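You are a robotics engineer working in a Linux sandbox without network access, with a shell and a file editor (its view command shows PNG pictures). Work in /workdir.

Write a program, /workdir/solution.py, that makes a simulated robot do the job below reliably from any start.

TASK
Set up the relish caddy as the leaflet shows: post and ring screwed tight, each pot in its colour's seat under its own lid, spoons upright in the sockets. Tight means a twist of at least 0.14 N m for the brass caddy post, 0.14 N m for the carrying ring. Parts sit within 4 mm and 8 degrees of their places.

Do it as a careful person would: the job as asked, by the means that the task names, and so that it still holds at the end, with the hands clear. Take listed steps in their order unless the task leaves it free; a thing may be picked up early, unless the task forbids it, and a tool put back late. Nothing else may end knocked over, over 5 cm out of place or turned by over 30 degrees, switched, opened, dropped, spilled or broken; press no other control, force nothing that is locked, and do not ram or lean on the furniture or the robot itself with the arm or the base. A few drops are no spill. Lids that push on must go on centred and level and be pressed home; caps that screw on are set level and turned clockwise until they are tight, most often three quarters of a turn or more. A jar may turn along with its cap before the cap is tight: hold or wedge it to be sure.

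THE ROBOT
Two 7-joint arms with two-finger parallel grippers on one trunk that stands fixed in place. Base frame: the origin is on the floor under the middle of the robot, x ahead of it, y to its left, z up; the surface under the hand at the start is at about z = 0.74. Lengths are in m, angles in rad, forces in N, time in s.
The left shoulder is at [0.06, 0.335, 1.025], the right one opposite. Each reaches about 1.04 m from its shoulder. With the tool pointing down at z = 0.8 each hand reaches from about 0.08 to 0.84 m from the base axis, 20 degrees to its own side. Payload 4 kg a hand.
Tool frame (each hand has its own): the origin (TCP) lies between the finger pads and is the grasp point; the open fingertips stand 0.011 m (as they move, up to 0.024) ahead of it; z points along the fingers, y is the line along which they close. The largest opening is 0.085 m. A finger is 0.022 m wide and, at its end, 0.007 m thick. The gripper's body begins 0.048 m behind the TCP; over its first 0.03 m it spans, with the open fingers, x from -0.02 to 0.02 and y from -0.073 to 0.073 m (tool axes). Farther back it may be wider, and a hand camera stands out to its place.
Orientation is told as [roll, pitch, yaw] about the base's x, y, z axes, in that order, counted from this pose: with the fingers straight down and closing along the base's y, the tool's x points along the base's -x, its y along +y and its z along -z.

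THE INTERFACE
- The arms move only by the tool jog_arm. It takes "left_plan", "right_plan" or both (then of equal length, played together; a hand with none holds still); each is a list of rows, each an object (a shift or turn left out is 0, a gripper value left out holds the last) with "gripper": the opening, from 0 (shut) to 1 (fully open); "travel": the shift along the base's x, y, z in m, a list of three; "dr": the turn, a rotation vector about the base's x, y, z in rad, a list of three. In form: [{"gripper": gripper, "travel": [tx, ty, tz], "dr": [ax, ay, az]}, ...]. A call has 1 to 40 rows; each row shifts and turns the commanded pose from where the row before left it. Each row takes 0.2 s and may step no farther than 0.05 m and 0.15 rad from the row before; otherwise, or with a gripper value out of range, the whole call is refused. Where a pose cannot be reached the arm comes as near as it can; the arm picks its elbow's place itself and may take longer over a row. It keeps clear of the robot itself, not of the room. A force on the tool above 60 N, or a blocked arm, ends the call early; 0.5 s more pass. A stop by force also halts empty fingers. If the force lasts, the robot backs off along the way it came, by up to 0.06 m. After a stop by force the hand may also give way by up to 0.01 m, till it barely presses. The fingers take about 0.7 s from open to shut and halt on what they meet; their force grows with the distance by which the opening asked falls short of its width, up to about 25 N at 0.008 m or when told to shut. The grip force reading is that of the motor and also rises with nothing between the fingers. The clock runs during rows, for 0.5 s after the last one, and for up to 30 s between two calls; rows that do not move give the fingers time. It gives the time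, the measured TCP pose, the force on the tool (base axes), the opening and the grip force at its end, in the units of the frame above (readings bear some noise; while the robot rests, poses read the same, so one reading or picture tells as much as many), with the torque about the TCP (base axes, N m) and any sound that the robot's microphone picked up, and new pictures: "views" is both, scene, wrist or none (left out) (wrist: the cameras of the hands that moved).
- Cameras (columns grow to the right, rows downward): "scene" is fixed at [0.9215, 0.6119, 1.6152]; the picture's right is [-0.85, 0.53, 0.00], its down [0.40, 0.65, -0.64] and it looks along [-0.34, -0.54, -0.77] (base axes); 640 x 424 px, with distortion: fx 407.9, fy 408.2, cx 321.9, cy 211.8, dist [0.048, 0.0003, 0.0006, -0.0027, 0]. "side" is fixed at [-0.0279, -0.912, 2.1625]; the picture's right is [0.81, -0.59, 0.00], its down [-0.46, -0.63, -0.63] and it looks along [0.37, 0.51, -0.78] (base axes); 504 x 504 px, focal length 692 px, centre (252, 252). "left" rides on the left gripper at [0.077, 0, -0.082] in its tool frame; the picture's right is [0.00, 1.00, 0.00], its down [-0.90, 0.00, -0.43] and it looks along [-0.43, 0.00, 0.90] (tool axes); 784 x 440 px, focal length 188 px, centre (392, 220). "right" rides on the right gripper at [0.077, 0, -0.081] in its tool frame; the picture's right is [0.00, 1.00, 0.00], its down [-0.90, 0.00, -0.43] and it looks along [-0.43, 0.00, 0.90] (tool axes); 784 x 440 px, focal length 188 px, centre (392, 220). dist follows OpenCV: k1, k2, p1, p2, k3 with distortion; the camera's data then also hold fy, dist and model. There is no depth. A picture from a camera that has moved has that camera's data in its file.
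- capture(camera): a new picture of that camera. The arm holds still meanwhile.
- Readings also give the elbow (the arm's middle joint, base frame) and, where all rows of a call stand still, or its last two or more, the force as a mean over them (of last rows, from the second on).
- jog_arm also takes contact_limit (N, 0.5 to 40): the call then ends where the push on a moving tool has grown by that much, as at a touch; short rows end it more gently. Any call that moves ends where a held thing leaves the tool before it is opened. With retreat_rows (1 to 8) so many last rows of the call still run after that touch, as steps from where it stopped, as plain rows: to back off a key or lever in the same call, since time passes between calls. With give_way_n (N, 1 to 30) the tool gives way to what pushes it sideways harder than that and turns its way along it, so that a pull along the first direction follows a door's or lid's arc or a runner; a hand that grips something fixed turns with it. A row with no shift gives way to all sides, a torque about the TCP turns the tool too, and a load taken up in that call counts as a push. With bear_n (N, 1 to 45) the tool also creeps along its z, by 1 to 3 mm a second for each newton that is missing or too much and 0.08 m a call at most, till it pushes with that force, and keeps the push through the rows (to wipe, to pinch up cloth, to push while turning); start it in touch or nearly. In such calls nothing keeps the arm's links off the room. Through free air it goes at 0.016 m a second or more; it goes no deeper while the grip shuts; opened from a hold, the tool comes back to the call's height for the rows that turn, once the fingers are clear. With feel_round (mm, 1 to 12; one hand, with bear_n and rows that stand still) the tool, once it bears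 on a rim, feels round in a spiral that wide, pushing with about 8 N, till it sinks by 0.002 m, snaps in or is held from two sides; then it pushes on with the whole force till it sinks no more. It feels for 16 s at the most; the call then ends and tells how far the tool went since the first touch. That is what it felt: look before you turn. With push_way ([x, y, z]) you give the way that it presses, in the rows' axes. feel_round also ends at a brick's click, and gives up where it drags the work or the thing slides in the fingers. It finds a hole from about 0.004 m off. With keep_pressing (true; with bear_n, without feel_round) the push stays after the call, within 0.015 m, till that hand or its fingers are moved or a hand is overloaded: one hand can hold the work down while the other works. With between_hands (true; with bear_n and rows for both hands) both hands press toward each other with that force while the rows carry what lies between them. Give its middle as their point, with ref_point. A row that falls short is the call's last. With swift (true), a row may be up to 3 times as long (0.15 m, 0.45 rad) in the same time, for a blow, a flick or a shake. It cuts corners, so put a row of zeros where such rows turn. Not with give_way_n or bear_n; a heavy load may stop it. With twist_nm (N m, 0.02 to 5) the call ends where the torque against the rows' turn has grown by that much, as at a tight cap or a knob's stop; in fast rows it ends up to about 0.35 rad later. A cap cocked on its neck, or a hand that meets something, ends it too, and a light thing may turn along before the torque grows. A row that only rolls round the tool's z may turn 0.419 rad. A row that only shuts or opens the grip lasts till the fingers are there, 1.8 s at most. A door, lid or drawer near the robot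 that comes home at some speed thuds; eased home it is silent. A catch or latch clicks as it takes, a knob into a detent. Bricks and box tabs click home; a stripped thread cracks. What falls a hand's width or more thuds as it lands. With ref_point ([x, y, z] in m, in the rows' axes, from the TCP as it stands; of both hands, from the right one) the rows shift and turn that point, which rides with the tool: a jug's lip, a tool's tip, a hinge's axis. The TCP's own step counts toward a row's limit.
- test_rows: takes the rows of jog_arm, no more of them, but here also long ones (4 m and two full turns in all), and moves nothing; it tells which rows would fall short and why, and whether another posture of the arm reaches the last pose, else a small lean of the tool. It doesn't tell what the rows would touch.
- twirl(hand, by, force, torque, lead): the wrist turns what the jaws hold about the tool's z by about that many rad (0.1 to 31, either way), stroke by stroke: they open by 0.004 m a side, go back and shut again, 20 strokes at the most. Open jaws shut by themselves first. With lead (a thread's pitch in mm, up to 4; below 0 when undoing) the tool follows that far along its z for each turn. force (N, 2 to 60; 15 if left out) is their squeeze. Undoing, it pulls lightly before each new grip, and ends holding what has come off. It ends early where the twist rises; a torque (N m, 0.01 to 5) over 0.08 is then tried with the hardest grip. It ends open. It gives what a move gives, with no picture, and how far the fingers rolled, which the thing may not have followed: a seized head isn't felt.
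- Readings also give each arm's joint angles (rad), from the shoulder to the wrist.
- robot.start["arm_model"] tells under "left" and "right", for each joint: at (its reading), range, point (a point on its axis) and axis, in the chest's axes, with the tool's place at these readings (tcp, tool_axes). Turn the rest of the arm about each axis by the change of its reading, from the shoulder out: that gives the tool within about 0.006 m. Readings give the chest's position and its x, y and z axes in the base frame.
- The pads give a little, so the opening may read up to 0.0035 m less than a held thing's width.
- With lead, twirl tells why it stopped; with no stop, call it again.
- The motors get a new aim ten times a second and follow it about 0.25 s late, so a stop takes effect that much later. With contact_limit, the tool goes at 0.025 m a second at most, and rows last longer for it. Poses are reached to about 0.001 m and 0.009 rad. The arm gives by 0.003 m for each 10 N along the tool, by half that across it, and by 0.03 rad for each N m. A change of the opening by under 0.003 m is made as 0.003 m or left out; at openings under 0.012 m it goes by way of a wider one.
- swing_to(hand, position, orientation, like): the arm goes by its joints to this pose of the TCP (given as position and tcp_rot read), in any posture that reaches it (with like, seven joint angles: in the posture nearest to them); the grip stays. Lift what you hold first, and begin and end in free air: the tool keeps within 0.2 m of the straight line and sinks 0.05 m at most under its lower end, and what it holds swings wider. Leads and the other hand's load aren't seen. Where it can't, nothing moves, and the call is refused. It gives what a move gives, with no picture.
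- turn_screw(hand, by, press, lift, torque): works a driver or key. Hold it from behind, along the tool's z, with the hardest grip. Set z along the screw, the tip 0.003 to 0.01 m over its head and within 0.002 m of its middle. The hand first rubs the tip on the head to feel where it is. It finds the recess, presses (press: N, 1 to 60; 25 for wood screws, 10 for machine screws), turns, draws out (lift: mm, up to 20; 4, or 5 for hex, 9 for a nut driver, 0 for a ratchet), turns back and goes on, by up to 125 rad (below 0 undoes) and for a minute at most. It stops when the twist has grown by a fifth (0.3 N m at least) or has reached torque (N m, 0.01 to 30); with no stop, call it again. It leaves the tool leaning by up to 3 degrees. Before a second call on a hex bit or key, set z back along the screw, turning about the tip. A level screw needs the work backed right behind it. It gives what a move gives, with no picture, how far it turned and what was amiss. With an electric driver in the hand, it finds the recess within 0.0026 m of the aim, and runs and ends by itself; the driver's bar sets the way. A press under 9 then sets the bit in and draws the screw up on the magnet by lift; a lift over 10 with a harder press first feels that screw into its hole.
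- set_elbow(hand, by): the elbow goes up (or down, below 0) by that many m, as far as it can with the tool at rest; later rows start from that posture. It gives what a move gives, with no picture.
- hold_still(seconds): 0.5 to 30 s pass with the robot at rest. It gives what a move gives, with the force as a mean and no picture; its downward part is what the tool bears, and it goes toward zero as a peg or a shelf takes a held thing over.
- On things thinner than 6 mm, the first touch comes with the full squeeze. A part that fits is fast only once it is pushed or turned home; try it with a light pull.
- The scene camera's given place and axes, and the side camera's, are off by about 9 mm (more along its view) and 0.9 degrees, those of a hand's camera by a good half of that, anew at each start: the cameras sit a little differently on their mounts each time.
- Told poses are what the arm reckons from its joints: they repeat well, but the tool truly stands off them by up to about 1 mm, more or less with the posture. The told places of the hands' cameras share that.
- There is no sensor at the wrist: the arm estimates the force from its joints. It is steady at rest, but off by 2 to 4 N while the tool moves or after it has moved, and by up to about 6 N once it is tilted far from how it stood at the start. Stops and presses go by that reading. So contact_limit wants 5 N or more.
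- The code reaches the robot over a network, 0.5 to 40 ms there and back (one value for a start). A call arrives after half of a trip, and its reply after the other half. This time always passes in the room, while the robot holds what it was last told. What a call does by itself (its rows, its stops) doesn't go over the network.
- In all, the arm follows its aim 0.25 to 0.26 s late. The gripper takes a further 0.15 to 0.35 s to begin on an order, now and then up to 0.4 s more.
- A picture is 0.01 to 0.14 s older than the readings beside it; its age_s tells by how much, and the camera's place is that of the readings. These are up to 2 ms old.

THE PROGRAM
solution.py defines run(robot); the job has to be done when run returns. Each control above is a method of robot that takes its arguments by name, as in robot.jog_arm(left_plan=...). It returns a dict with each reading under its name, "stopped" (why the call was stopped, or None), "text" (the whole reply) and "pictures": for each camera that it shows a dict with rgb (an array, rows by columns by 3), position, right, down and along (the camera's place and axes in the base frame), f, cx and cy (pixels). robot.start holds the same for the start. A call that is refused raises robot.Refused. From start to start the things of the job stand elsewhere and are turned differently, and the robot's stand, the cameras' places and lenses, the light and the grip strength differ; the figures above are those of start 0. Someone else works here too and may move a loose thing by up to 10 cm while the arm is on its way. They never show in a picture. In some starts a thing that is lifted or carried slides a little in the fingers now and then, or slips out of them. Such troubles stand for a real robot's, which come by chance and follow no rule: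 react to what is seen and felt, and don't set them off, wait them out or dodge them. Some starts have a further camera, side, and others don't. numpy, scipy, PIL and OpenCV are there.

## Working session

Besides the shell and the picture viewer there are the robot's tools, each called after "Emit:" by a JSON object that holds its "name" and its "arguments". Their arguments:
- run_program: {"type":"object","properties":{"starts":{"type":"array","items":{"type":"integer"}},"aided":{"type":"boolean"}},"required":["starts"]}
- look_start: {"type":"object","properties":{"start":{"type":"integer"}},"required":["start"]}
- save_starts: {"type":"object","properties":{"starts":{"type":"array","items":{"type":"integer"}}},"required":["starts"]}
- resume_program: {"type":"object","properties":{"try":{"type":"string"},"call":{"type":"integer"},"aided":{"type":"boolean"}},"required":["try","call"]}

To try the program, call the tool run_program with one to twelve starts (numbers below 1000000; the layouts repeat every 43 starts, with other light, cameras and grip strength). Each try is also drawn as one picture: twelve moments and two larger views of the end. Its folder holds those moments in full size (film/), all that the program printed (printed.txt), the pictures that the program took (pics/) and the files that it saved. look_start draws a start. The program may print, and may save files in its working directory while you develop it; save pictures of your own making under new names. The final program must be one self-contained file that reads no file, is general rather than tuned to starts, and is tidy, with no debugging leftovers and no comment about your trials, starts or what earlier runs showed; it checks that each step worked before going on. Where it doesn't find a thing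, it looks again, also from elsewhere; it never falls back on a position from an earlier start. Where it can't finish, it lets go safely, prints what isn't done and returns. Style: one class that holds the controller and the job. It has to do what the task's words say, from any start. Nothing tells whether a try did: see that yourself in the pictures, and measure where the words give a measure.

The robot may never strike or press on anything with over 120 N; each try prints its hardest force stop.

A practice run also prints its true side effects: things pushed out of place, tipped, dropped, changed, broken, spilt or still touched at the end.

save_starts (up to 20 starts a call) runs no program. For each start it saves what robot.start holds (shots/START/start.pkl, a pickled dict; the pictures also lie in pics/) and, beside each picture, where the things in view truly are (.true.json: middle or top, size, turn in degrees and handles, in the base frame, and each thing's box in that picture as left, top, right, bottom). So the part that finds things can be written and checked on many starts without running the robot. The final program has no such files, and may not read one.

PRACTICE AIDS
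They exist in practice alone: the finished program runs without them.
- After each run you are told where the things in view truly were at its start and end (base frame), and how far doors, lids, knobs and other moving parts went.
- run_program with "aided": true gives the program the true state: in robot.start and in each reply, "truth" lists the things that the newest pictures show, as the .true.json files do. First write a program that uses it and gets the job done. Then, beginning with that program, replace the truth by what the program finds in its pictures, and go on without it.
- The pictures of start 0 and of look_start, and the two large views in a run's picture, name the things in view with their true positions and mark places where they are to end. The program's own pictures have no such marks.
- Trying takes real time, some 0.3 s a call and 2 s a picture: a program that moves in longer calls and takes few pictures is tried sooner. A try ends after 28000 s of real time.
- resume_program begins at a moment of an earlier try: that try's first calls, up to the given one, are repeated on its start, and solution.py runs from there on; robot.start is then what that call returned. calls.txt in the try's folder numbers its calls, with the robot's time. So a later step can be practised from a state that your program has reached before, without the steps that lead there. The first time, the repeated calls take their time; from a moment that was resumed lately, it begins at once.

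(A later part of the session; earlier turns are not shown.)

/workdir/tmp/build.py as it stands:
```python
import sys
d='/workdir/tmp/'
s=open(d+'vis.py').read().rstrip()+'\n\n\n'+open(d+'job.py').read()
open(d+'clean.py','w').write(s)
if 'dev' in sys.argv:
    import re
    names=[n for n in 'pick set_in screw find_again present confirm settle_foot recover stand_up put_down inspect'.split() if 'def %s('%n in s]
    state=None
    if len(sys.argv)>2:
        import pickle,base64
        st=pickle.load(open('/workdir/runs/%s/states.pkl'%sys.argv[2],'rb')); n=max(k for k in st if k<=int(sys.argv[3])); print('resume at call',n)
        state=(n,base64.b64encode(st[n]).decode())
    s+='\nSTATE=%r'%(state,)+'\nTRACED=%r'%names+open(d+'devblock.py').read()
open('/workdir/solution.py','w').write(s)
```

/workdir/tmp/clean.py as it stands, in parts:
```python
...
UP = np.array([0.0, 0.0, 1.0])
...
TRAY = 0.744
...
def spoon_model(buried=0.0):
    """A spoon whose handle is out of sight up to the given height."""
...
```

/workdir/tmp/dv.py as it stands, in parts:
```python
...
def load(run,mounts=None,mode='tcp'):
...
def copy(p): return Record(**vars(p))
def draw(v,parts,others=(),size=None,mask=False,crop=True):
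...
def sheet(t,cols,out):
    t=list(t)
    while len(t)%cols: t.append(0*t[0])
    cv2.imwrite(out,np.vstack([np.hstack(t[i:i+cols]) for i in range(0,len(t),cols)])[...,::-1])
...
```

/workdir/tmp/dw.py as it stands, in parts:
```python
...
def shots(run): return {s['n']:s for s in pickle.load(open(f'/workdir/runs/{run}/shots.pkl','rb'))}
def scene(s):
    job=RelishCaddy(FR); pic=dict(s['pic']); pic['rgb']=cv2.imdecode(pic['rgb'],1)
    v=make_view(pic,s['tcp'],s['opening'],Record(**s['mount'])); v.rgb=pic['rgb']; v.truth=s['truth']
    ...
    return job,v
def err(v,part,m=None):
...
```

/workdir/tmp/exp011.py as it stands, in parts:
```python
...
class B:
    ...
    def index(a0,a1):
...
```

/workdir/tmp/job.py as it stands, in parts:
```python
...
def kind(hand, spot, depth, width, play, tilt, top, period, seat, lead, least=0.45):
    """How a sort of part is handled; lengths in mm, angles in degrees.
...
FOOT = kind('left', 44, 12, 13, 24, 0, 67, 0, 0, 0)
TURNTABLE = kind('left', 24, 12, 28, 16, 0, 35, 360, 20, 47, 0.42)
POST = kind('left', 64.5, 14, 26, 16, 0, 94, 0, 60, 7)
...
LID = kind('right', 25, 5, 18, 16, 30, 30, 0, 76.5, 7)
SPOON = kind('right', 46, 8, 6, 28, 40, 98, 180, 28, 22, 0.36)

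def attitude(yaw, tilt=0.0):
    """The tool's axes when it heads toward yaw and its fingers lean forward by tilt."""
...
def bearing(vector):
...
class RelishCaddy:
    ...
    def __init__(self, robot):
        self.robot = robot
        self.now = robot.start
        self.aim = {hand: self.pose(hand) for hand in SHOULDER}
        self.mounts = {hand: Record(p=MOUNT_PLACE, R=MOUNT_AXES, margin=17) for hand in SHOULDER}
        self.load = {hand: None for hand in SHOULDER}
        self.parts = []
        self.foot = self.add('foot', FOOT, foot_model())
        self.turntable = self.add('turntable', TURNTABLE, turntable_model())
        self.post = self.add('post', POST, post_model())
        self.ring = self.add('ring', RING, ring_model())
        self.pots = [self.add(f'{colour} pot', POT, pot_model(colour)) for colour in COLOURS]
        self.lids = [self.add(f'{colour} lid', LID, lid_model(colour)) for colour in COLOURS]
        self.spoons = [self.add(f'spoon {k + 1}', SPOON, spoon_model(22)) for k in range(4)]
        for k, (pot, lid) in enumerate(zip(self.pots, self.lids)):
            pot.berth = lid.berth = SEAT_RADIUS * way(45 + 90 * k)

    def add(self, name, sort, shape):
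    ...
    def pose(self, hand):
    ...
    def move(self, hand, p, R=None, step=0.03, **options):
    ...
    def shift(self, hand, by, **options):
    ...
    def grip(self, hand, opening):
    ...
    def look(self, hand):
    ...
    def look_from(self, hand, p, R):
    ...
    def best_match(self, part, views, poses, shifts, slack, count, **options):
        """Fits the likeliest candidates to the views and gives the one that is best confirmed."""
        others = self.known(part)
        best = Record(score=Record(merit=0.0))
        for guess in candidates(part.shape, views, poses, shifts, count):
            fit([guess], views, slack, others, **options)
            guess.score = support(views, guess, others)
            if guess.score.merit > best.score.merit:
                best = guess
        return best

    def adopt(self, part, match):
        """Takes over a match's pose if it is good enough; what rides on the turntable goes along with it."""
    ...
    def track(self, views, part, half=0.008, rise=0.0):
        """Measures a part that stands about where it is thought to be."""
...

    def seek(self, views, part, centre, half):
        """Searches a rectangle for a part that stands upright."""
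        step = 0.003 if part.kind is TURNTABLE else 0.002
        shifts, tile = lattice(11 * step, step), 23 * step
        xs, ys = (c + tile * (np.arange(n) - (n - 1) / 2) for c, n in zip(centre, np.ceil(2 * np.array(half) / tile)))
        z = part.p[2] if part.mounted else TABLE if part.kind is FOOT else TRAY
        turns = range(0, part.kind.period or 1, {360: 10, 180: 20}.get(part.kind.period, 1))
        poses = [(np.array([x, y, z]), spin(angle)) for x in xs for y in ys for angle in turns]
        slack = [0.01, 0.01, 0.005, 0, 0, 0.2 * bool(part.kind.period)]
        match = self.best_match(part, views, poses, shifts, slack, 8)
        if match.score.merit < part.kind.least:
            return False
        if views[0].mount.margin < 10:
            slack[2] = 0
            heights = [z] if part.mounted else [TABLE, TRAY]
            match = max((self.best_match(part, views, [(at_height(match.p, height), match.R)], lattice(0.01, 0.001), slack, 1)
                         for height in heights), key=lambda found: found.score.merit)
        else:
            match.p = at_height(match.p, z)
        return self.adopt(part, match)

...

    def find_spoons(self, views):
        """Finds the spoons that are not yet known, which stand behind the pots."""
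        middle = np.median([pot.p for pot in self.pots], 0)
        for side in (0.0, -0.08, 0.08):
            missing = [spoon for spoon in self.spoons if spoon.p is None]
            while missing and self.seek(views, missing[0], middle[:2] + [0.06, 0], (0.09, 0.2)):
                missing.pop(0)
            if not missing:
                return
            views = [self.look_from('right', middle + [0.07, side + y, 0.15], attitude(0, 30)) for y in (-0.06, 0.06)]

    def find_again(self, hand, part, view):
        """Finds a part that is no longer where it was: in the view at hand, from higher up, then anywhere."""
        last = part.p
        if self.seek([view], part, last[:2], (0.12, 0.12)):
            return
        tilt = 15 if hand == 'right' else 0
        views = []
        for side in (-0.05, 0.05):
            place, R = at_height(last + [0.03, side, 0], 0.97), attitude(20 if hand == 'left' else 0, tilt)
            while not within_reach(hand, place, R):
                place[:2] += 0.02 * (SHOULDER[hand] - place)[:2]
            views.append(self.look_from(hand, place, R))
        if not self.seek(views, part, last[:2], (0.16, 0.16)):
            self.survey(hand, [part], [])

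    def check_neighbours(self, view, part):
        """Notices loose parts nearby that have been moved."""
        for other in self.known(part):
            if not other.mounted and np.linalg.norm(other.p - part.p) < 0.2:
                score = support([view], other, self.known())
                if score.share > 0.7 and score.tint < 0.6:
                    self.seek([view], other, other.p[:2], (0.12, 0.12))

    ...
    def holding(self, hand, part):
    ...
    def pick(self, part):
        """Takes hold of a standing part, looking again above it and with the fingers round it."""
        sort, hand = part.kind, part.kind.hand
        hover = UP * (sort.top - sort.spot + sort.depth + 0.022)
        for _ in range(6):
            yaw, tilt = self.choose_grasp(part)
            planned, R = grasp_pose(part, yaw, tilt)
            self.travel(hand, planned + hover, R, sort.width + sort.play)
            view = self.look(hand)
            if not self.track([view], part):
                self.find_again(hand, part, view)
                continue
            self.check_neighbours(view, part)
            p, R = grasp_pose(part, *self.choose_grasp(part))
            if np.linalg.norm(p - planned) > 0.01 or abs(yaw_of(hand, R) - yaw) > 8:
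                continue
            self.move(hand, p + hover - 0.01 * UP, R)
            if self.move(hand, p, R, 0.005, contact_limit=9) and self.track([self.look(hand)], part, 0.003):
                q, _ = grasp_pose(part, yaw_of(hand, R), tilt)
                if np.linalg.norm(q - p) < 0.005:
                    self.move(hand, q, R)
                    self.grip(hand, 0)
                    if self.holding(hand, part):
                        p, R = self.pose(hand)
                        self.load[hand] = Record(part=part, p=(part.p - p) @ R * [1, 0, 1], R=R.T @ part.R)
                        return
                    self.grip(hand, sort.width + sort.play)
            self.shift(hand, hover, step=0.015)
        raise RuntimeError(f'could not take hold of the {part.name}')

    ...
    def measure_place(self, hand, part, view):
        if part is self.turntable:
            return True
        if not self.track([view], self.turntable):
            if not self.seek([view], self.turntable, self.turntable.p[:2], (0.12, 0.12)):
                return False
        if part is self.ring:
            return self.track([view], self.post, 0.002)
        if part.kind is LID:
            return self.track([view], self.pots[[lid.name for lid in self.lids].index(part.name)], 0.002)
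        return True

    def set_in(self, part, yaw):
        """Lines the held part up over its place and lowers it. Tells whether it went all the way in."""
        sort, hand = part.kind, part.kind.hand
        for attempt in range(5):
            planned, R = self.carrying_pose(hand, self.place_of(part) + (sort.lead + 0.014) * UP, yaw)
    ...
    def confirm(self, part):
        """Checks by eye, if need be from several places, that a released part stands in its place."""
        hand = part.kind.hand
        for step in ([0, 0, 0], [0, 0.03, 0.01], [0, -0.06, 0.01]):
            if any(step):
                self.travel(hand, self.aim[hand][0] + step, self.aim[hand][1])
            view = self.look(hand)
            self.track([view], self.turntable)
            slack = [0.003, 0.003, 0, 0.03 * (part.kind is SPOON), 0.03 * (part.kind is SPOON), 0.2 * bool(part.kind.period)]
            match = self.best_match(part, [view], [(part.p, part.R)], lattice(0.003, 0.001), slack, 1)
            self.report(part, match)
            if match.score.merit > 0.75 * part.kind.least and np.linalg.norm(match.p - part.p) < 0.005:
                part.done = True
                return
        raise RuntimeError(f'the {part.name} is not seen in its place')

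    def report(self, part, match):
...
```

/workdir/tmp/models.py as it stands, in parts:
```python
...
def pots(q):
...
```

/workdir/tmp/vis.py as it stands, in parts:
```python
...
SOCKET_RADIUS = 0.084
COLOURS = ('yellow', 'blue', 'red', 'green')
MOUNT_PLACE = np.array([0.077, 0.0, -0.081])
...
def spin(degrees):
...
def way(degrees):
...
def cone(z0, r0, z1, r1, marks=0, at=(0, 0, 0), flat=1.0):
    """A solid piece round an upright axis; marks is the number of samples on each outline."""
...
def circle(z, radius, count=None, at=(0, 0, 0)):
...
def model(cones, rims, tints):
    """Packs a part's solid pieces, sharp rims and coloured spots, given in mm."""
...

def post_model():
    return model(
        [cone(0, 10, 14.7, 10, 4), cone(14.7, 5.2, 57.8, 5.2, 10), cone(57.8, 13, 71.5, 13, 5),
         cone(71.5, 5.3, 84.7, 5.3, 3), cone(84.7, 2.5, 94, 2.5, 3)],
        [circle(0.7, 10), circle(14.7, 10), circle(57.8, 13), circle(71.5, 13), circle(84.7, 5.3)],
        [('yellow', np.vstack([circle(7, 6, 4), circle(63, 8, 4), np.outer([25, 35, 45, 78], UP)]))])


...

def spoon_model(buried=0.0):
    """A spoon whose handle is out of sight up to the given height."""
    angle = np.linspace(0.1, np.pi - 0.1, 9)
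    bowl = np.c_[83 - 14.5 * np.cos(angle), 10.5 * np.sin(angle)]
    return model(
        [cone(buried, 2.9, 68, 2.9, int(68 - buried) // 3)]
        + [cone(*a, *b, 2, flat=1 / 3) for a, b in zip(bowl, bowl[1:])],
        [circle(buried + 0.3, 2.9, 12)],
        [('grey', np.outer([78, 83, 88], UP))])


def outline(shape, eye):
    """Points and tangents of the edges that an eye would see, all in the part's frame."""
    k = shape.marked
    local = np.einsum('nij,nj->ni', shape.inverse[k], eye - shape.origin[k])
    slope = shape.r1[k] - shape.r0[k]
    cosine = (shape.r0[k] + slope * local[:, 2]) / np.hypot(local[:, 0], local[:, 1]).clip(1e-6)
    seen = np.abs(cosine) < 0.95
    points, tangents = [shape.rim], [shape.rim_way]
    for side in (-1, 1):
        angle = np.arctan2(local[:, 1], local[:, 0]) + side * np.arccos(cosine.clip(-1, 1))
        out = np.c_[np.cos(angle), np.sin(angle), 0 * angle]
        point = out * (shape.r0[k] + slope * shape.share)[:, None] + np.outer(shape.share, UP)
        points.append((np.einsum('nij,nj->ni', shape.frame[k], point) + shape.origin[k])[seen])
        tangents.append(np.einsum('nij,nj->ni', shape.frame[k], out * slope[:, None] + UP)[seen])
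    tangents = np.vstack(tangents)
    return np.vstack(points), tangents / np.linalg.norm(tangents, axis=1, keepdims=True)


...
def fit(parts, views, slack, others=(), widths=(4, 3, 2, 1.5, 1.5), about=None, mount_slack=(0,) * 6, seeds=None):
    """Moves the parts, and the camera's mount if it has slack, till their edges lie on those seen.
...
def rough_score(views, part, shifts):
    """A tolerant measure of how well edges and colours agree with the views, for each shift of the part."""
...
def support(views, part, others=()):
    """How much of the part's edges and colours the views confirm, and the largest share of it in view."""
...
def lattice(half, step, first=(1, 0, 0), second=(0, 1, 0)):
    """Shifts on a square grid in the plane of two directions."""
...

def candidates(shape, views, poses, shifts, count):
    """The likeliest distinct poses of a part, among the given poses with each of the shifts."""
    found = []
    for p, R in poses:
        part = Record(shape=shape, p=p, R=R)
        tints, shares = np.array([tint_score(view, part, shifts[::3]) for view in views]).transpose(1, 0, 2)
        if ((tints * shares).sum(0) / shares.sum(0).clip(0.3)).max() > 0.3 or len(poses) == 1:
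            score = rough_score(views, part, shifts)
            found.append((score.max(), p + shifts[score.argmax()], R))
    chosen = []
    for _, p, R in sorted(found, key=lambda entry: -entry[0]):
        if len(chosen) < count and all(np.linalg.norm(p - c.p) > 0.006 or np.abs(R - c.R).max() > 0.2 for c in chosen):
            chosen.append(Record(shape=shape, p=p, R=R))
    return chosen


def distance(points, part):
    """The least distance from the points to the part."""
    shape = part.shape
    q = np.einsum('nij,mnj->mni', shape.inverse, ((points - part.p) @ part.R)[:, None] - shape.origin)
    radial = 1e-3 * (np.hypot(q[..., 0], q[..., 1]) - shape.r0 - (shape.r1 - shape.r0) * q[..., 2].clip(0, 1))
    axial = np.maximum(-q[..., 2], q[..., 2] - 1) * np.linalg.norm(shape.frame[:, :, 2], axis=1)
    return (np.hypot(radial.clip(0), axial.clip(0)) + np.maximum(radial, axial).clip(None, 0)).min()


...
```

View /workdir/tmp/a.png

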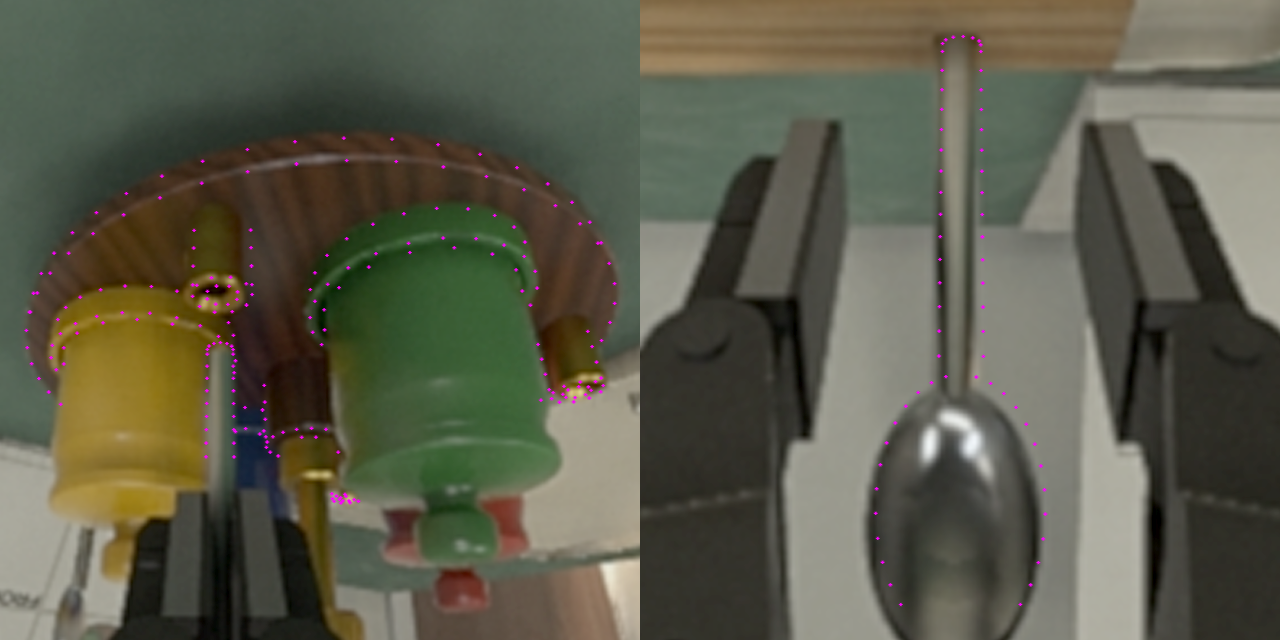

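```bash
cd /workdir; python3 - <<'E'
p='/workdir/tmp/vis.py'; s=open(p).read()
s=s.replace('''def post_model():''','''def socket_model():
    return model([cone(7.7, 7, 29.7, 7, 8)], [circle(29.7, 7, 20), circle(29.7, 3.8, 14)], [('yellow', circle(29.7, 5.5))])


def post_model():''')
s=s.replace('''def candidates(shape, views, poses, shifts, count):
    """The likeliest distinct poses of a part, among the given poses with each of the shifts."""''','''def candidates(shape, views, poses, shifts, count, taken=()):
    """The likeliest distinct poses of a part, among the given poses with each of the shifts, off the places taken."""''')
s=s.replace('''            score = rough_score(views, part, shifts)
''','''            score = rough_score(views, part, shifts)
            for place in taken:
                score[np.linalg.norm((p + shifts - place)[:, :2], axis=1) < 0.015] = 0
''')
open(p,'w').write(s)
p='/workdir/tmp/job.py'; s=open(p).read()
s=s.replace('''        for guess in candidates(part.shape, views, poses, shifts, count):
''','''        twins = [other.p for other in others if other.kind is part.kind]
        for guess in candidates(part.shape, views, poses, shifts, count, twins):
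''')
s=s.replace("TURNTABLE = kind('left', 24, 12, 28, 16, 0, 35, 360, 20, 47, 0.42)","TURNTABLE = kind('left', 24, 12, 28, 16, 0, 35, 360, 20, 47, 0.36)")
s=s.replace('''        if self.seek([view], part, last[:2], (0.12, 0.12)):
            return
''','''        if part.kind is not SPOON and self.seek([view], part, last[:2], (0.12, 0.12)):
            return
''')
s=s.replace("            if not other.mounted and np.linalg.norm(other.p - part.p) < 0.2:","            if not other.mounted and other.kind is not SPOON and np.linalg.norm(other.p - part.p) < 0.2:")
old=s[s.index("            if self.move(hand, p, R, 0.005, contact_limit=9) and"):s.index("            self.shift(hand, hover, step=0.015)")]
new='''            if self.move(hand, p, R, 0.005, contact_limit=9) and self.seen_in_place(part, self.look(hand), 0.006):
                self.grip(hand, 0)
                if self.holding(hand, part):
                    p, R = self.pose(hand)
                    self.load[hand] = Record(part=part, p=(part.p - p) @ R * [1, 0, 1], R=R.T @ part.R)
                    return
                self.grip(hand, sort.width + sort.play)
'''
s=s.replace(old,new)
old=s[s.index("            slack = [0.003, 0.003, 0, 0.03 * (part"):s.index("                part.done = True\n                return\n")]
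s=s.replace(old,"            if self.seen_in_place(part, view, 0.006):\n")
s=s.replace('''    def seek(self, views''','''    def seen_in_place(self, part, view, tolerance):
        """Tells whether a view shows the part where it is thought to be."""
        lean = 0.03 * (part.kind is SPOON)
        slack = [0.003, 0.003, 0, lean, lean, 0.2 * bool(part.kind.period)]
        match = self.best_match(part, [view], [(part.p, part.R)], lattice(0.003, 0.001), slack, 1)
        self.report(part, match)
        return match.score.merit > 0.75 * part.kind.least and np.linalg.norm(match.p - part.p) < tolerance

    def seek(self, views''')
s=s.replace('''            return self.track([view], self.pots[[lid.name for lid in self.lids].index(part.name)], 0.002)
''','''            return self.track([view], self.pots[[lid.name for lid in self.lids].index(part.name)], 0.002)
        if part.kind is SPOON:
            table = self.turntable
            socket = Record(shape=socket_model(), p=table.p + table.R @ part.berth, R=table.R)
            fit([socket], [view], [0, 0, 0, 0, 0, 0.03], [*self.pots, part], about=(table.p, np.eye(3)))
            self.adopt(table, Record(p=table.p, R=socket.R, score=support([view], socket, [*self.pots, part])))
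''')
s=s.replace("turns = range(0, part.kind.period or 1, {360: 10, 180: 20}.get(part.kind.period, 1))","turns = range(0, part.kind.period or 1, 10 if part.kind is TURNTABLE else 30 if part.kind is SPOON else 20)")
open(p,'w').write(s)
E
python3 tmp/build.py dev; cat > tmp/t5.py <<'E'
from dw import *
import time
for run in '014_start6','014_start1','014_start17','014_start32':
    S=shots(run); ns=sorted(S)
    k=[n for n in ns if S[n]['hand']=='right' and n<20][-2:]
    job,v1=scene(S[k[0]]); job,v2=scene(S[k[1]]); 
    nxt=[n for n in ns if n>k[1]][0]; j2,_=scene(S[nxt]); m=Record(**[S[n] for n in ns if S[n]['hand']=='right'][-1]['mount']); v1.mount=v2.mount=m
    for a,b in zip(job.pots+job.lids,j2.pots+j2.lids): a.p=b.p
    t=time.time(); job.look_from=None; job.find_spoons([v1,v2]); print(run,[err(v2,s) for s in job.spoons],time.time()-t)
    for n in ns:
        if 0.005<S[n]['opening']<0.007 and S[n]['hand']=='right':
            job,v=scene(S[n]); sp=min([s for s in job.spoons],key=lambda s:np.linalg.norm(s.p-v.p)); T=job.turntable
            sp.berth=min([SOCKET_RADIUS*way(90*k) for k in range(4)],key=lambda b:np.linalg.norm((T.p+T.R@b-sp.p)[:2]))
            tt=[t for t in v.truth if t['name']=='caddy turntable'][0]; ts=np.r_[tt['centre'][:2],0]+spin(tt['yaw'])@sp.berth
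            e=lambda: np.round(((T.p+T.R@sp.berth-ts)@spin(bearing(v.R[:,1])-90))[:2]*1000,1)
            e0=e(); job.track([v],T); e1=e(); 
            ad=job.adopt; sc=[]
            job.adopt=lambda p,m:(sc.append(round(m.score.merit,2)),ad(p,m))[1]
            job.measure_place('right',sp,v); print('   ',n,e0,e1,e(),sc)
E
cd tmp; python3 t5.py
```

```text
Traceback (most recent call last):
  File "/workdir/tmp/t5.py", line 9, in <module>
    t=time.time(); job.look_from=None; job.find_spoons([v1,v2]); print(run,[err(v2,s) for s in job.spoons],time.time()-t)
                                       ~~~~~~~~~~~~~~~^^^^^^^^^
  File "/workdir/tmp/clean.py", line 742, in find_spoons
    views = [self.look_from('right', middle + [0.07, side + y, 0.15], attitude(0, 30)) for y in (-0.06, 0.06)]
             ~~~~~~~~~~~~~~^^^^^^^^^^^^^^^^^^^^^^^^^^^^^^^^^^^^^^^^^^^^^^^^^^^^^^^^^^^
TypeError: 'NoneType' object is not callable
```

```bash
cd /workdir/tmp; python3 - <<'E'
s=open('t5.py').read()
s=s.replace("t=time.time(); job.look_from=None; job.find_spoons([v1,v2]); print(run,[err(v2,s) for s in job.spoons],time.time()-t)",
"""t=time.time(); mid=np.median([p.p for p in job.pots],0); print(run)
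    for s in job.spoons:
        bm=job.best_match; ms=[]
        job.best_match=lambda *a,**k:(ms.append(bm(*a,**k)),ms[-1])[1]
        ok=job.seek([v1,v2],s,mid[:2]+[.06,0],(.09,.2)); job.best_match=bm
        print('  ',ok,[(round(m.score.merit,2),round(m.score.share,2),err(v2,s,m)) for m in ms],round(time.time()-t,1))""")
open('t5.py','w').write(s)
E
python3 t5.py
```

```text
014_start6
   True [(np.float64(0.47), np.float64(1.0), array([-1. ,  0.3,  0.7, -5.3])), (np.float64(0.3), np.float64(1.0), array([ 0.6,  0.4, -4. , -5.8])), (np.float64(0.46), np.float64(1.0), array([-0.6,  0.4,  0. , -5.2]))] 1.2
   True [(np.float64(0.45), np.float64(1.0), array([-2.4, -0. ,  2.1, -1. ])), (np.float64(0.34), np.float64(1.0), array([  2.3,   3.1,  -4. , -10.2])), (np.float64(0.37), np.float64(1.0), array([-0.4,  0.8,  0. , -0.3]))] 2.4
   False [(np.float64(0.32), np.float64(1.0), array([-1.2, -0. , -0.1, -0.2]))] 3.5
   False [(np.float64(0.32), np.float64(1.0), array([-1.2, -0. , -0.1, -0.2]))] 4.7
    332 [-0.1 -0.5] [-0.2 -0.6] [-0.1 -0.8] [np.float64(0.45), np.float64(0.53)]
    357 [-0.1  2.1] [-0.8  0.1] [-0.8  0.1] [np.float64(0.42), np.float64(0.49)]
    364 [-0.7  1.4] [-0.8  0.6] [-0.8  0.5] [np.float64(0.44), np.float64(0.49)]
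014_start1
   True [(np.float64(0.51), np.float64(1.0), array([-1. ,  0.1,  1.8, -2. ])), (np.float64(0.3), np.float64(1.0), array([ 2. ,  0.7, -4. ,  0.1])), (np.float64(0.5), np.float64(1.0), array([ 0.1,  0.5, -0. , -0.5]))] 1.2
   True [(np.float64(0.48), np.float64(1.0), array([-1.7,  0.3,  2. , -4.7])), (np.float64(0.39), np.float64(1.0), array([ 3. ,  2. , -4. , -7.6])), (np.float64(0.46), np.float64(1.0), array([ 0.7,  0.7,  0. , -3.1]))] 2.4
   True [(np.float64(0.42), np.float64(1.0), array([-0.6,  0.3,  0.3,  2.3])), (np.float64(0.31), np.float64(1.0), array([ 2. ,  0.1, -4. ,  1.5])), (np.float64(0.47), np.float64(1.0), array([-0.2,  0. ,  0. ,  0.5]))] 3.6
   True [(np.float64(0.42), np.float64(0.89), array([ 54.2,  -6.3,  -3.7, -67.5])), (np.float64(0.42), np.float64(0.85), array([ 57.5,  -6. ,  -4. , -68.7])), (np.float64(0.42), np.float64(0.91), array([ 52.9,  -6.5,  -0. , -69.5]))] 4.8
    329 [ 1.1 -0.6] [ 1.1 -0.6] [ 1.2 -0.7] [np.float64(0.51), np.float64(0.58)]
    356 [ 1.  -0.4] [ 1.3 -0.6] [ 1.3 -0.5] [np.float64(0.56), np.float64(0.57)]
014_start17
   True [(np.float64(0.49), np.float64(1.0), array([-0.5, -0.1, -0.2, -1.9])), (np.float64(0.34), np.float64(1.0), array([ 0.2, -0.2, -4. ,  1.5])), (np.float64(0.49), np.float64(1.0), array([-0.6, -0.1, -0. , -2.7]))] 1.3
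   True [(np.float64(0.45), np.float64(1.0), array([-1.5,  0.3,  1.4,  0.8])), (np.float64(0.3), np.float64(1.0), array([ 1.3,  0.3, -4. , -0.3])), (np.float64(0.47), np.float64(1.0), array([-0.7,  0.1, -0. , -1.8]))] 2.6
   False [(np.float64(0.41), np.float64(1.0), array([-2.7, -0.4,  2.3,  1.1])), (np.float64(0.35), np.float64(1.0), array([ 1.4,  1.4, -4. ,  2.4])), (np.float64(0.32), np.float64(1.0), array([-0.5,  0.3, -0. ,  6. ]))] 4.1
   False [(np.float64(0.41), np.float64(1.0), array([-2.7, -0.4,  2.3,  1.1])), (np.float64(0.35), np.float64(1.0), array([ 1.4,  1.4, -4. ,  2.4])), (np.float64(0.32), np.float64(1.0), array([-0.5,  0.3, -0. ,  6. ]))] 5.4
    359 [0.5 0.9] [0.5 1.5] [0.5 1.5] [np.float64(0.55), np.float64(0.65)]
    387 [0.3 0.8] [-0.1  0.7] [-0.1  0.7] [np.float64(0.47), np.float64(0.54)]
014_start32
   True [(np.float64(0.49), np.float64(1.0), array([ -0.1,   0.6,  -0.2, -16.3])), (np.float64(0.34), np.float64(1.0), array([  1.5,   0.5,  -4. , -16.5])), (np.float64(0.5), np.float64(1.0), array([-0.5,  0.8, -0. , -9. ]))] 1.2
   True [(np.float64(0.45), np.float64(1.0), array([-2.4,  0.4,  1.2,  2.9])), (np.float64(0.39), np.float64(1.0), array([ 0.9,  1.9, -4. , -4.7])), (np.float64(0.46), np.float64(1.0), array([-1.8,  0.7,  0. ,  1.9]))] 2.3
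   True [(np.float64(0.42), np.float64(0.78), array([42.9, 24.3, -0.1, 65. ])), (np.float64(0.38), np.float64(0.82), array([43.4, 24.4, -4. , 67.2])), (np.float64(0.43), np.float64(0.83), array([43.2, 24.2, -0. , 65.6]))] 3.5
   False [(np.float64(0.39), np.float64(1.0), array([75.7, 21.7, -1.4, 59.4])), (np.float64(0.33), np.float64(1.0), array([86.1, 21. , -4. , 55.8])), (np.float64(0.36), np.float64(1.0), array([79.4, 21.6,  0. , 63. ]))] 4.7
    342 [-0.9 -0.8] [-1.3 -0.9] [-1.4 -0.7] [np.float64(0.46), np.float64(0.58)]
    347 [-1.4 -0.8] [-0.7 -0.5] [-0.7 -0.5] [np.float64(0.45), np.float64(0.53)]
    355 [ 0.6 -1.2] [-1.   0.3] [-1.   0.2] [np.float64(0.46), np.float64(0.56)]
    383 [-0.1  0.8] [-0.7  0.9] [-0.6  0.7] [np.float64(0.5), np.float64(0.58)]
    411 [-0.8  0.3] [-0.8  0.4] [-0.8  0.3] [np.float64(0.5), np.float64(0.58)]
```

```bash
cd /workdir/tmp; cat > t6.py <<'E'
from dw import *
t=[]
def true_spoons(v): return [Record(shape=spoon_model(22),p=np.r_[x['centre'][:2],x['foot_top_z'][0]],R=spin(x['yaw']),kind=SPOON,name='spoon') for x in v.truth if x['name']=='relish spoon' and x['centre'][2]<.8]
for run,ks in ('014_start32',(17,334)),('014_start1',(17,348)):
    S=shots(run); ns=sorted(S); m=Record(**[S[n] for n in ns if S[n]['hand']=='right'][-1]['mount'])
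    for k in ks:
        job,v=scene(S[k]); v.mount=m; sp=true_spoons(v)
        im=draw(v,sp,job.pots if k<20 else (),760); t.append(im[170:590])
        print([round(support([v],s,job.pots).edges,2) for s in sp])
sheet(t,2,'a.png')
E
python3 t6.py
```

```text
[np.float64(0.32), np.float64(0.5), np.float64(0.43), np.float64(0.38)]
[np.float64(0.34), np.float64(0.68), np.float64(0.57), np.float64(0.38)]
[np.float64(0.52), np.float64(0.51), np.float64(0.45), np.float64(0.42)]
[np.float64(0.59), np.float64(0.47), np.float64(0.43)]
```

View /workdir/tmp/a.png

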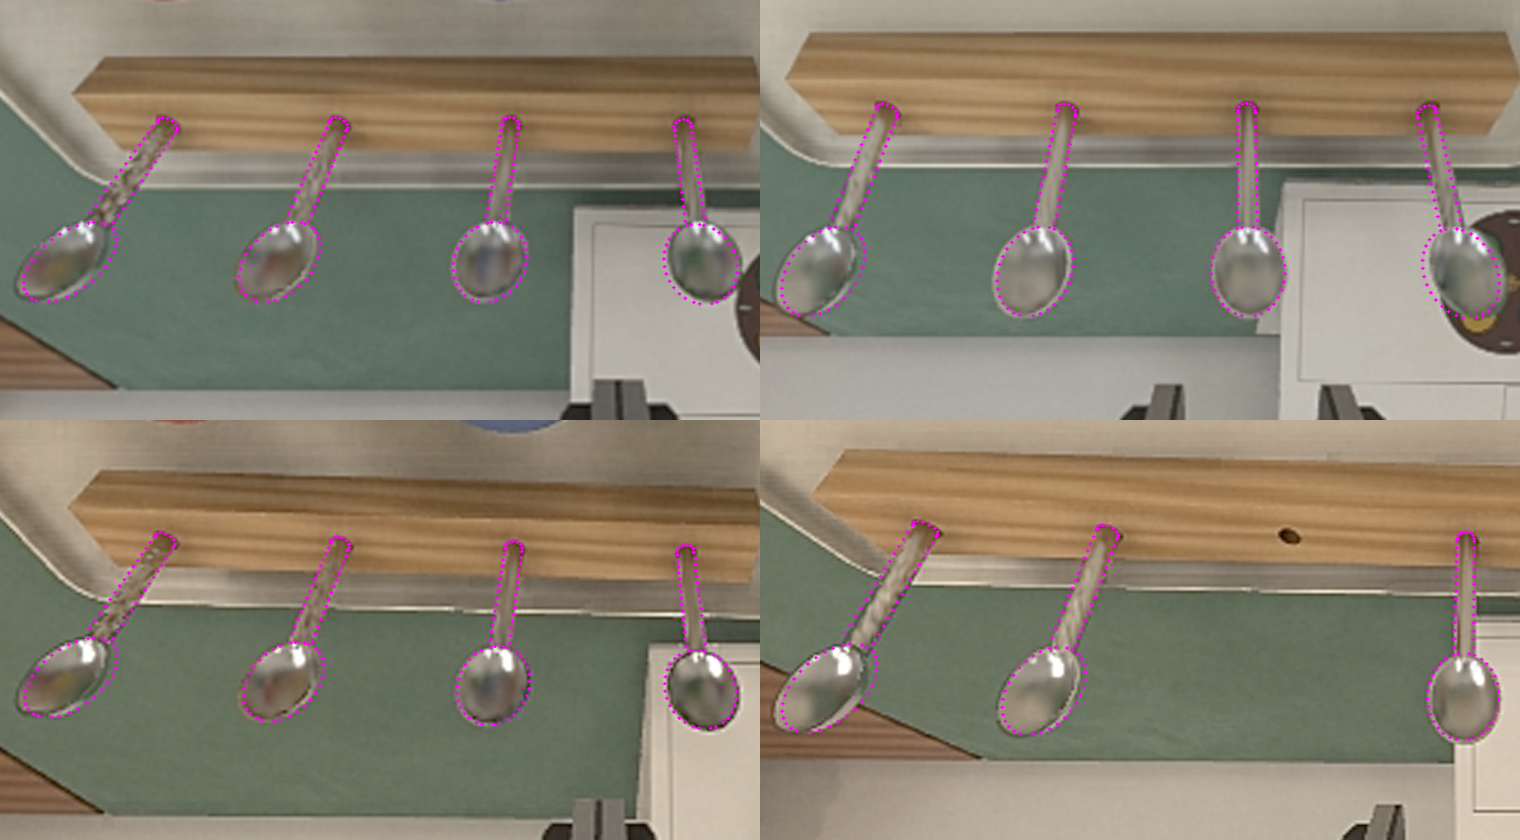

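```bash
cd /workdir/tmp; cat > t6.py <<'E'
from dw import *
from scipy.optimize import minimize
def sm(q,buried=22):
    dy,zc,hl,hw,fl,r=q; angle=np.linspace(0.1,np.pi-0.1,9); bowl=np.c_[zc-hl*np.cos(angle),hw*np.sin(angle)]
    return model([cone(buried,r,zc-hl,r,15)]+[cone(*a,*b,2,(0,dy,0),flat=fl) for a,b in zip(bowl,bowl[1:])],[circle(buried+.3,r,12)],[('grey',np.outer([78,83,88],UP))])
D=[]
for run,ks in ('014_start32',(15,17,334,375)),('014_start1',(15,17,321,348,346)),('014_start17',(15,17,351,379)),('014_start6',(16,18,349)):
    S=shots(run); ns=sorted(S); m=Record(**[S[n] for n in ns if S[n]['hand']=='right'][-1]['mount'])
    for k in ks:
        if k not in S: print('no',run,k); continue
        job,v=scene(S[k]); v.mount=m
        for x in v.truth:
            if x['name']=='relish spoon' and x['centre'][2]<.8: D.append((v,np.r_[x['centre'][:2],x['foot_top_z'][0]],spin(x['yaw']),job.pots if k<20 else ()))
def score(q,out=False):
    sh=sm(q); r=[];E=[]
    for v,p,R,o in D:
        s=Record(shape=sh,p=p,R=R); fit([s],[v],[.001,.001,0,0,0,0],o,(2,1.5)); su=support([v],s,o)
        if su.share>.8: r.append(su.edges); E.append((s.p-p)*1000)
    if out: print(np.round(np.percentile(r,[0,10,50,90]),2),np.round(np.mean(E,0),2),np.round(np.std(E,0),2))
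    return np.mean(r)
q=np.array([0,83,14.5,10.5,1/3,2.9]); best=score(q,True); print(best)
for it in range(3):
    for i,st in enumerate([.7,.6,.5,.3,.06,.15]):
        for sg in(1,-1):
            while True:
                t=q.copy(); t[i]+=sg*st/(1+it*.5); sc=score(t)
                if sc>best+1e-4: q,best=t,sc
                else: break
    print(q,best)
score(q,True)
E
time python3 t6.py
```

```text
[0.28 0.36 0.46 0.6 ] [-0.2   0.09  0.  ] [0.32 0.36 0.  ]
0.4749072622581837
[-0.7        84.2        15.         10.5         0.27333333  2.9       ] 0.5178918074167278
[-1.16666667 84.6        14.66666667 10.5         0.27333333  2.9       ] 0.5302333491345322
[-1.51666667 84.9        14.66666667 10.5         0.30333333  2.9       ] 0.5368601945711292
[0.4  0.45 0.53 0.65] [-0.33  0.16  0.  ] [0.4  0.28 0.  ]
real	0m14.562s
user	0m13.719s
sys	0m0.704s
```

```bash
cd /workdir/tmp; sed -i "s/(15,17,334,375)/(15,17,334,337,403,406)/; s/(15,17,321,348,346)/(15,17,348,346,351)/; s/(15,17,351,379)/(15,17,379,382)/; s/(16,18,349)/(16,18,349,352)/; s/^q=np.array(\[0,83,14.5,10.5,1\/3,2.9\])/q=np.array([-3,83.5,14.5,10.5,.2,2.9])/; s/for it in range(3)/for it in range(4)/; s/su.share>.8/su.share>.65/" t6.py; python3 t6.py
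```

```text
[0.36 0.4  0.48 0.58] [0.21 0.16 0.  ] [0.36 0.28 0.  ]
0.49377453229217244
[-1.6  84.7  14.5  10.5   0.26  2.9 ] 0.541639199264406
[-1.6  84.7  14.5  10.5   0.26  2.9 ] 0.541639199264406
[-1.6  84.7  14.5  10.5   0.29  2.9 ] 0.542136678805329
[-1.6  84.94 14.3  10.5   0.29  2.9 ] 0.5432263886831922
[0.39 0.44 0.53 0.66] [-0.28  0.17  0.  ] [0.4  0.29 0.  ]
```

```bash
cd /workdir/tmp; cat > t7.py <<'E'
from dw import *
def rect(z,a,b,oy=0):
    xs=np.linspace(-a,a,26); ys=np.linspace(-b,b,6)
    return np.vstack([np.c_[xs,0*xs-b],np.c_[0*ys+a,ys],np.c_[-xs,0*xs+b],np.c_[0*ys-a,-ys]])@np.eye(3)[:2]+[0,oy,z]
def rm(q):
    a,b,h,oy=q
    return model([cone(0,b,h,b,0,(x,oy,0)) for x in np.linspace(b-a,a-b,15)],[rect(h,a,b,oy)],[('yellow',np.outer([-60,0,60],[1,0,0])+22*UP)])
D=[]
for run,ks in ('014_start32',(11,13,15,17,334)),('014_start1',(11,13,15,17,348)),('014_start17',(11,15,17,379)),('014_start6',(12,16,18,349)):
    S=shots(run); ns=sorted(S); m=Record(**[S[n] for n in ns if S[n]['hand']=='right'][-1]['mount']); P=None
    for k in ks:
        if k not in S: print('no',run,k); continue
        job,v=scene(S[k]); v.mount=m
        sp=[x for x in v.truth if x['name']=='relish spoon' and x['centre'][2]<.8]
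        if P is None:
            c=np.array([x['centre'] for x in sp]); d=c[-1]-c[0]; P=(np.r_[c.mean(0)[:2],TRAY],spin(bearing(d))); print(len(sp),P[0],bearing(d))
        D.append((v,*P,job.pots if k<20 else ()))
def score(q,out=False):
    sh=rm(q); r=[];E=[]
    for v,p,R,o in D:
        s=Record(shape=sh,p=p,R=R); fit([s],[v],[.0003,.0003,0,0,0,0.003],o,(1.5,)); su=support([v],s,o); r.append(su.edges)
    if out: print(np.round(r,2),su.tint)
    return np.mean(r)
best,q=max((score(q),q) for q in[(a,b,h,0) for a in(110,115,120) for b in(11,13,15) for h in(20,22,24)]); q=np.array(q,float); print(q,best)
for it in range(3):
    for i,st in enumerate([1,.6,.6,.4]):
        for sg in(1,-1):
            while True:
                t=q.copy(); t[i]+=sg*st/(1+it*.5); sc=score(t)
                if sc>best+1e-4: q,best=t,sc
                else: break
    print(q,best)
score(q,True)
E
python3 t7.py
```

```text
4 [ 0.71125 -0.056    0.744  ] -90.31830661145138
4 [ 0.7105 -0.153   0.744 ] -90.95484125387219
4 [ 0.7605 -0.216   0.744 ] -87.77295303258643
4 [ 0.762   -0.26875  0.744  ] -86.80244222614915
[115.  13.  22.   0.] 0.4823836156157214
[115.   11.8  22.    0. ] 0.5277642645155397
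[115.   12.2  22.    0. ] 0.5343402502205422
[115.   12.2  22.    0. ] 0.5343402502205422
[0.   0.64 0.74 0.72 0.63 0.   0.63 0.74 0.73 0.65 0.   0.71 0.73 0.65
 0.   0.74 0.7  0.6 ] 0.6077658926256995
```

```bash
cd /workdir; python3 - <<'E'
p='/workdir/tmp/vis.py'; s=open(p).read()
old=s[s.index("def spoon_model("):s.index("def outline(")]
new='''def spoon_pieces(buried, x):
    angle = np.linspace(0.1, np.pi - 0.1, 9)
    bowl = np.c_[84.7 - 14.4 * np.cos(angle), 10.5 * np.sin(angle)]
    return ([cone(buried, 2.9, 70.3, 2.9, int(68 - buried) // 3, (x, 0, 0))]
            + [cone(*a, *b, 2, (x, -1.6, 0), 0.28) for a, b in zip(bowl, bowl[1:])])


def spoon_model(buried=0.0):
    """A spoon whose handle is out of sight up to the given height."""
    return model(spoon_pieces(buried, 0), [circle(buried + 0.3, 2.9, 12)], [('grey', np.outer([79, 84, 89], UP))])


def rack_model(spoons=()):
    """The wooden rack, with spoons at the given places along it."""
    corners = np.array([[-115, -12, 22], [115, -12, 22], [115, 12, 22], [-115, 12, 22], [-115, -12, 22]])
    rim = np.vstack([np.linspace(a, b, int(np.linalg.norm(b - a) / 5), False) for a, b in zip(corners, corners[1:])])
    cones = [cone(0, 12, 21.6, 12, at=(x, 0, 0)) for x in np.linspace(-104, 104, 19)]
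    return model(cones + [piece for x in spoons for piece in spoon_pieces(22, x)], [rim],
                 [('grey', [[x, 0, z] for x in RACK_HOLES for z in (80, 88)])])


'''
s=s.replace(old,new)
s=s.replace("COLOURS = (","RACK_HOLES = (-90, -30, 30, 90)\nCOLOURS = (")
old=s[s.index("def candidates("):s.index("def distance(")]
new=old.replace(", taken=()","").replace(", off the places taken","").replace('''            for place in taken:
                score[np.linalg.norm((p + shifts - place)[:, :2], axis=1) < 0.015] = 0
''','')
open(p,'w').write(s)
p='/workdir/tmp/job.py'; s=open(p).read()
s=s.replace("SPOON = kind('right', 46, 8, 6, 28, 40, 98, 180, 28, 22, 0.36)","SPOON = kind('right', 46, 8, 6, 28, 40, 98, 360, 28, 22, 0.36)\nRACK = kind('right', 0, 0, 0, 0, 0, 22, 360, 0, 0, 0.38)")
s=s.replace("""        for k, (pot, lid) in enumerate(zip(self.pots, self.lids)):
""","""        self.rack = self.add('spoon rack', RACK, rack_model(RACK_HOLES))
        for k, (pot, lid) in enumerate(zip(self.pots, self.lids)):
""")
old=s[s.index("    def find_spoons("):s.index("    def find_again(")]
new='''    def find_spoons(self, views):
        """Finds the rack of spoons, which stands behind the pots."""
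        rack, middle = self.rack, np.median([pot.p for pot in self.pots], 0)
        for side in (0.0, -0.08, 0.08):
            if self.seek(views, rack, middle[:2] + [0.08, 0], (0.045, 0.09)):
                rack.shape, rack.mounted, rack.done = rack_model(), True, True
                for spoon, x in zip(self.spoons, RACK_HOLES):
                    spoon.p, spoon.R = rack.p + 1e-3 * x * rack.R[:, 0], rack.R
                return
            views = [self.look_from('right', middle + [0.07, side + y, 0.15], attitude(0, 30)) for y in (-0.06, 0.06)]
        raise RuntimeError('could not find the spoons')

'''
s=s.replace(old,new)
s=s.replace("10 if part.kind is TURNTABLE else 30 if part.kind is SPOON else 20)","{TURNTABLE: 10, RACK: 3, SPOON: 45}.get(part.kind, 20))")
s=s.replace("turns = range(0, part.kind.period or 1, {TURNTABLE: 10, RACK: 3, SPOON: 45}.get(part.kind, 20))","turns = range(0, part.kind.period or 1, 3 if part.kind is RACK else 10 if part.kind is TURNTABLE else 30)")
s=s.replace("'spoon {k + 1}', SPOON, spoon_model(22))","'spoon {k + 1}', SPOON, spoon_model(22.3))")
open(p,'w').write(s)
E
python3 tmp/build.py dev; cd tmp; cat > t5.py <<'E'
from dw import *
import time
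for run in '014_start6','014_start1','014_start17','014_start32','013_start0':
    S=shots(run); ns=sorted(S)
    k=[n for n in ns if S[n]['hand']=='right' and n<20][-2:]
    job,v1=scene(S[k[0]]); job,v2=scene(S[k[1]]); 
    nxt=[n for n in ns if n>k[1]][0]; j2,_=scene(S[nxt]); m=Record(**[S[n] for n in ns if S[n]['hand']=='right'][-1]['mount']); v1.mount=v2.mount=m
    for a,b in zip(job.pots+job.lids,j2.pots+j2.lids): a.p=b.p
    bm=job.best_match; ms=[]
    job.best_match=lambda *a,**k:(ms.append(bm(*a,**k)),ms[-1])[1]
    t=time.time(); job.look_from=None; job.find_spoons([v1,v2]); print(run,[err(v2,s) for s in job.spoons],time.time()-t,[float(round(m.score.merit,2)) for m in ms])
E
python3 t5.py
```

```text
014_start6 [array([-0.2,  0.3, -0. ,  0.1]), array([ 0. ,  0.4, -0. ,  0.1]), array([-0.7,  0.5, -0. ,  0.1]), array([-0.5, -0.4, -0. ,  0.1])] 14.337318658828735 [0.47, 0.39, 0.46]
014_start1 [array([ 0.9,  0.3, -0. , -0.2]), array([ 0.6,  0.3, -0. , -0.2]), array([ 0.4,  0.4, -0. , -0.2]), array([ 0.2,  0.4, -0. , -0.2])] 14.716137409210205 [0.61, 0.45, 0.6]
014_start17 [array([-0.5, -0.1, -0. ,  0.4]), array([-0. , -0. , -0. ,  0.4]), array([-0.5,  0. , -0. ,  0.4]), array([ 0. ,  0.1, -0. ,  0.4])] 14.791638135910034 [0.57, 0.42, 0.57]
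014_start32 [array([-1. ,  0.5, -0. , -0.1]), array([-0.1,  0.5, -0. , -0.1]), array([-0.2,  0.5, -0. , -0.1]), array([-0.2,  0.5, -0. , -0.1])] 14.193283081054688 [0.55, 0.42, 0.55]
013_start0 [array([-0.4,  0.6, -0. ,  0.1]), array([-0.3,  0.6, -0. ,  0.1]), array([-0.2,  0.6, -0. ,  0.1]), array([-0.1,  0.6, -0. ,  0.1])] 14.143814086914062 [0.58, 0.43, 0.57]
```

```bash
cd /workdir; sed -i 's/3 if part.kind is RACK/4 if part.kind is RACK/' tmp/job.py; python3 tmp/build.py dev; (for i in $(seq 1 60); do free -m | sed -n 2p; ps -eo rss,pcpu,cmd --sort=-rss | head -3 | cut -c1-100; sleep 20; done > /tmp/mon.txt 2>&1 &)
```

```text
(no output)
```

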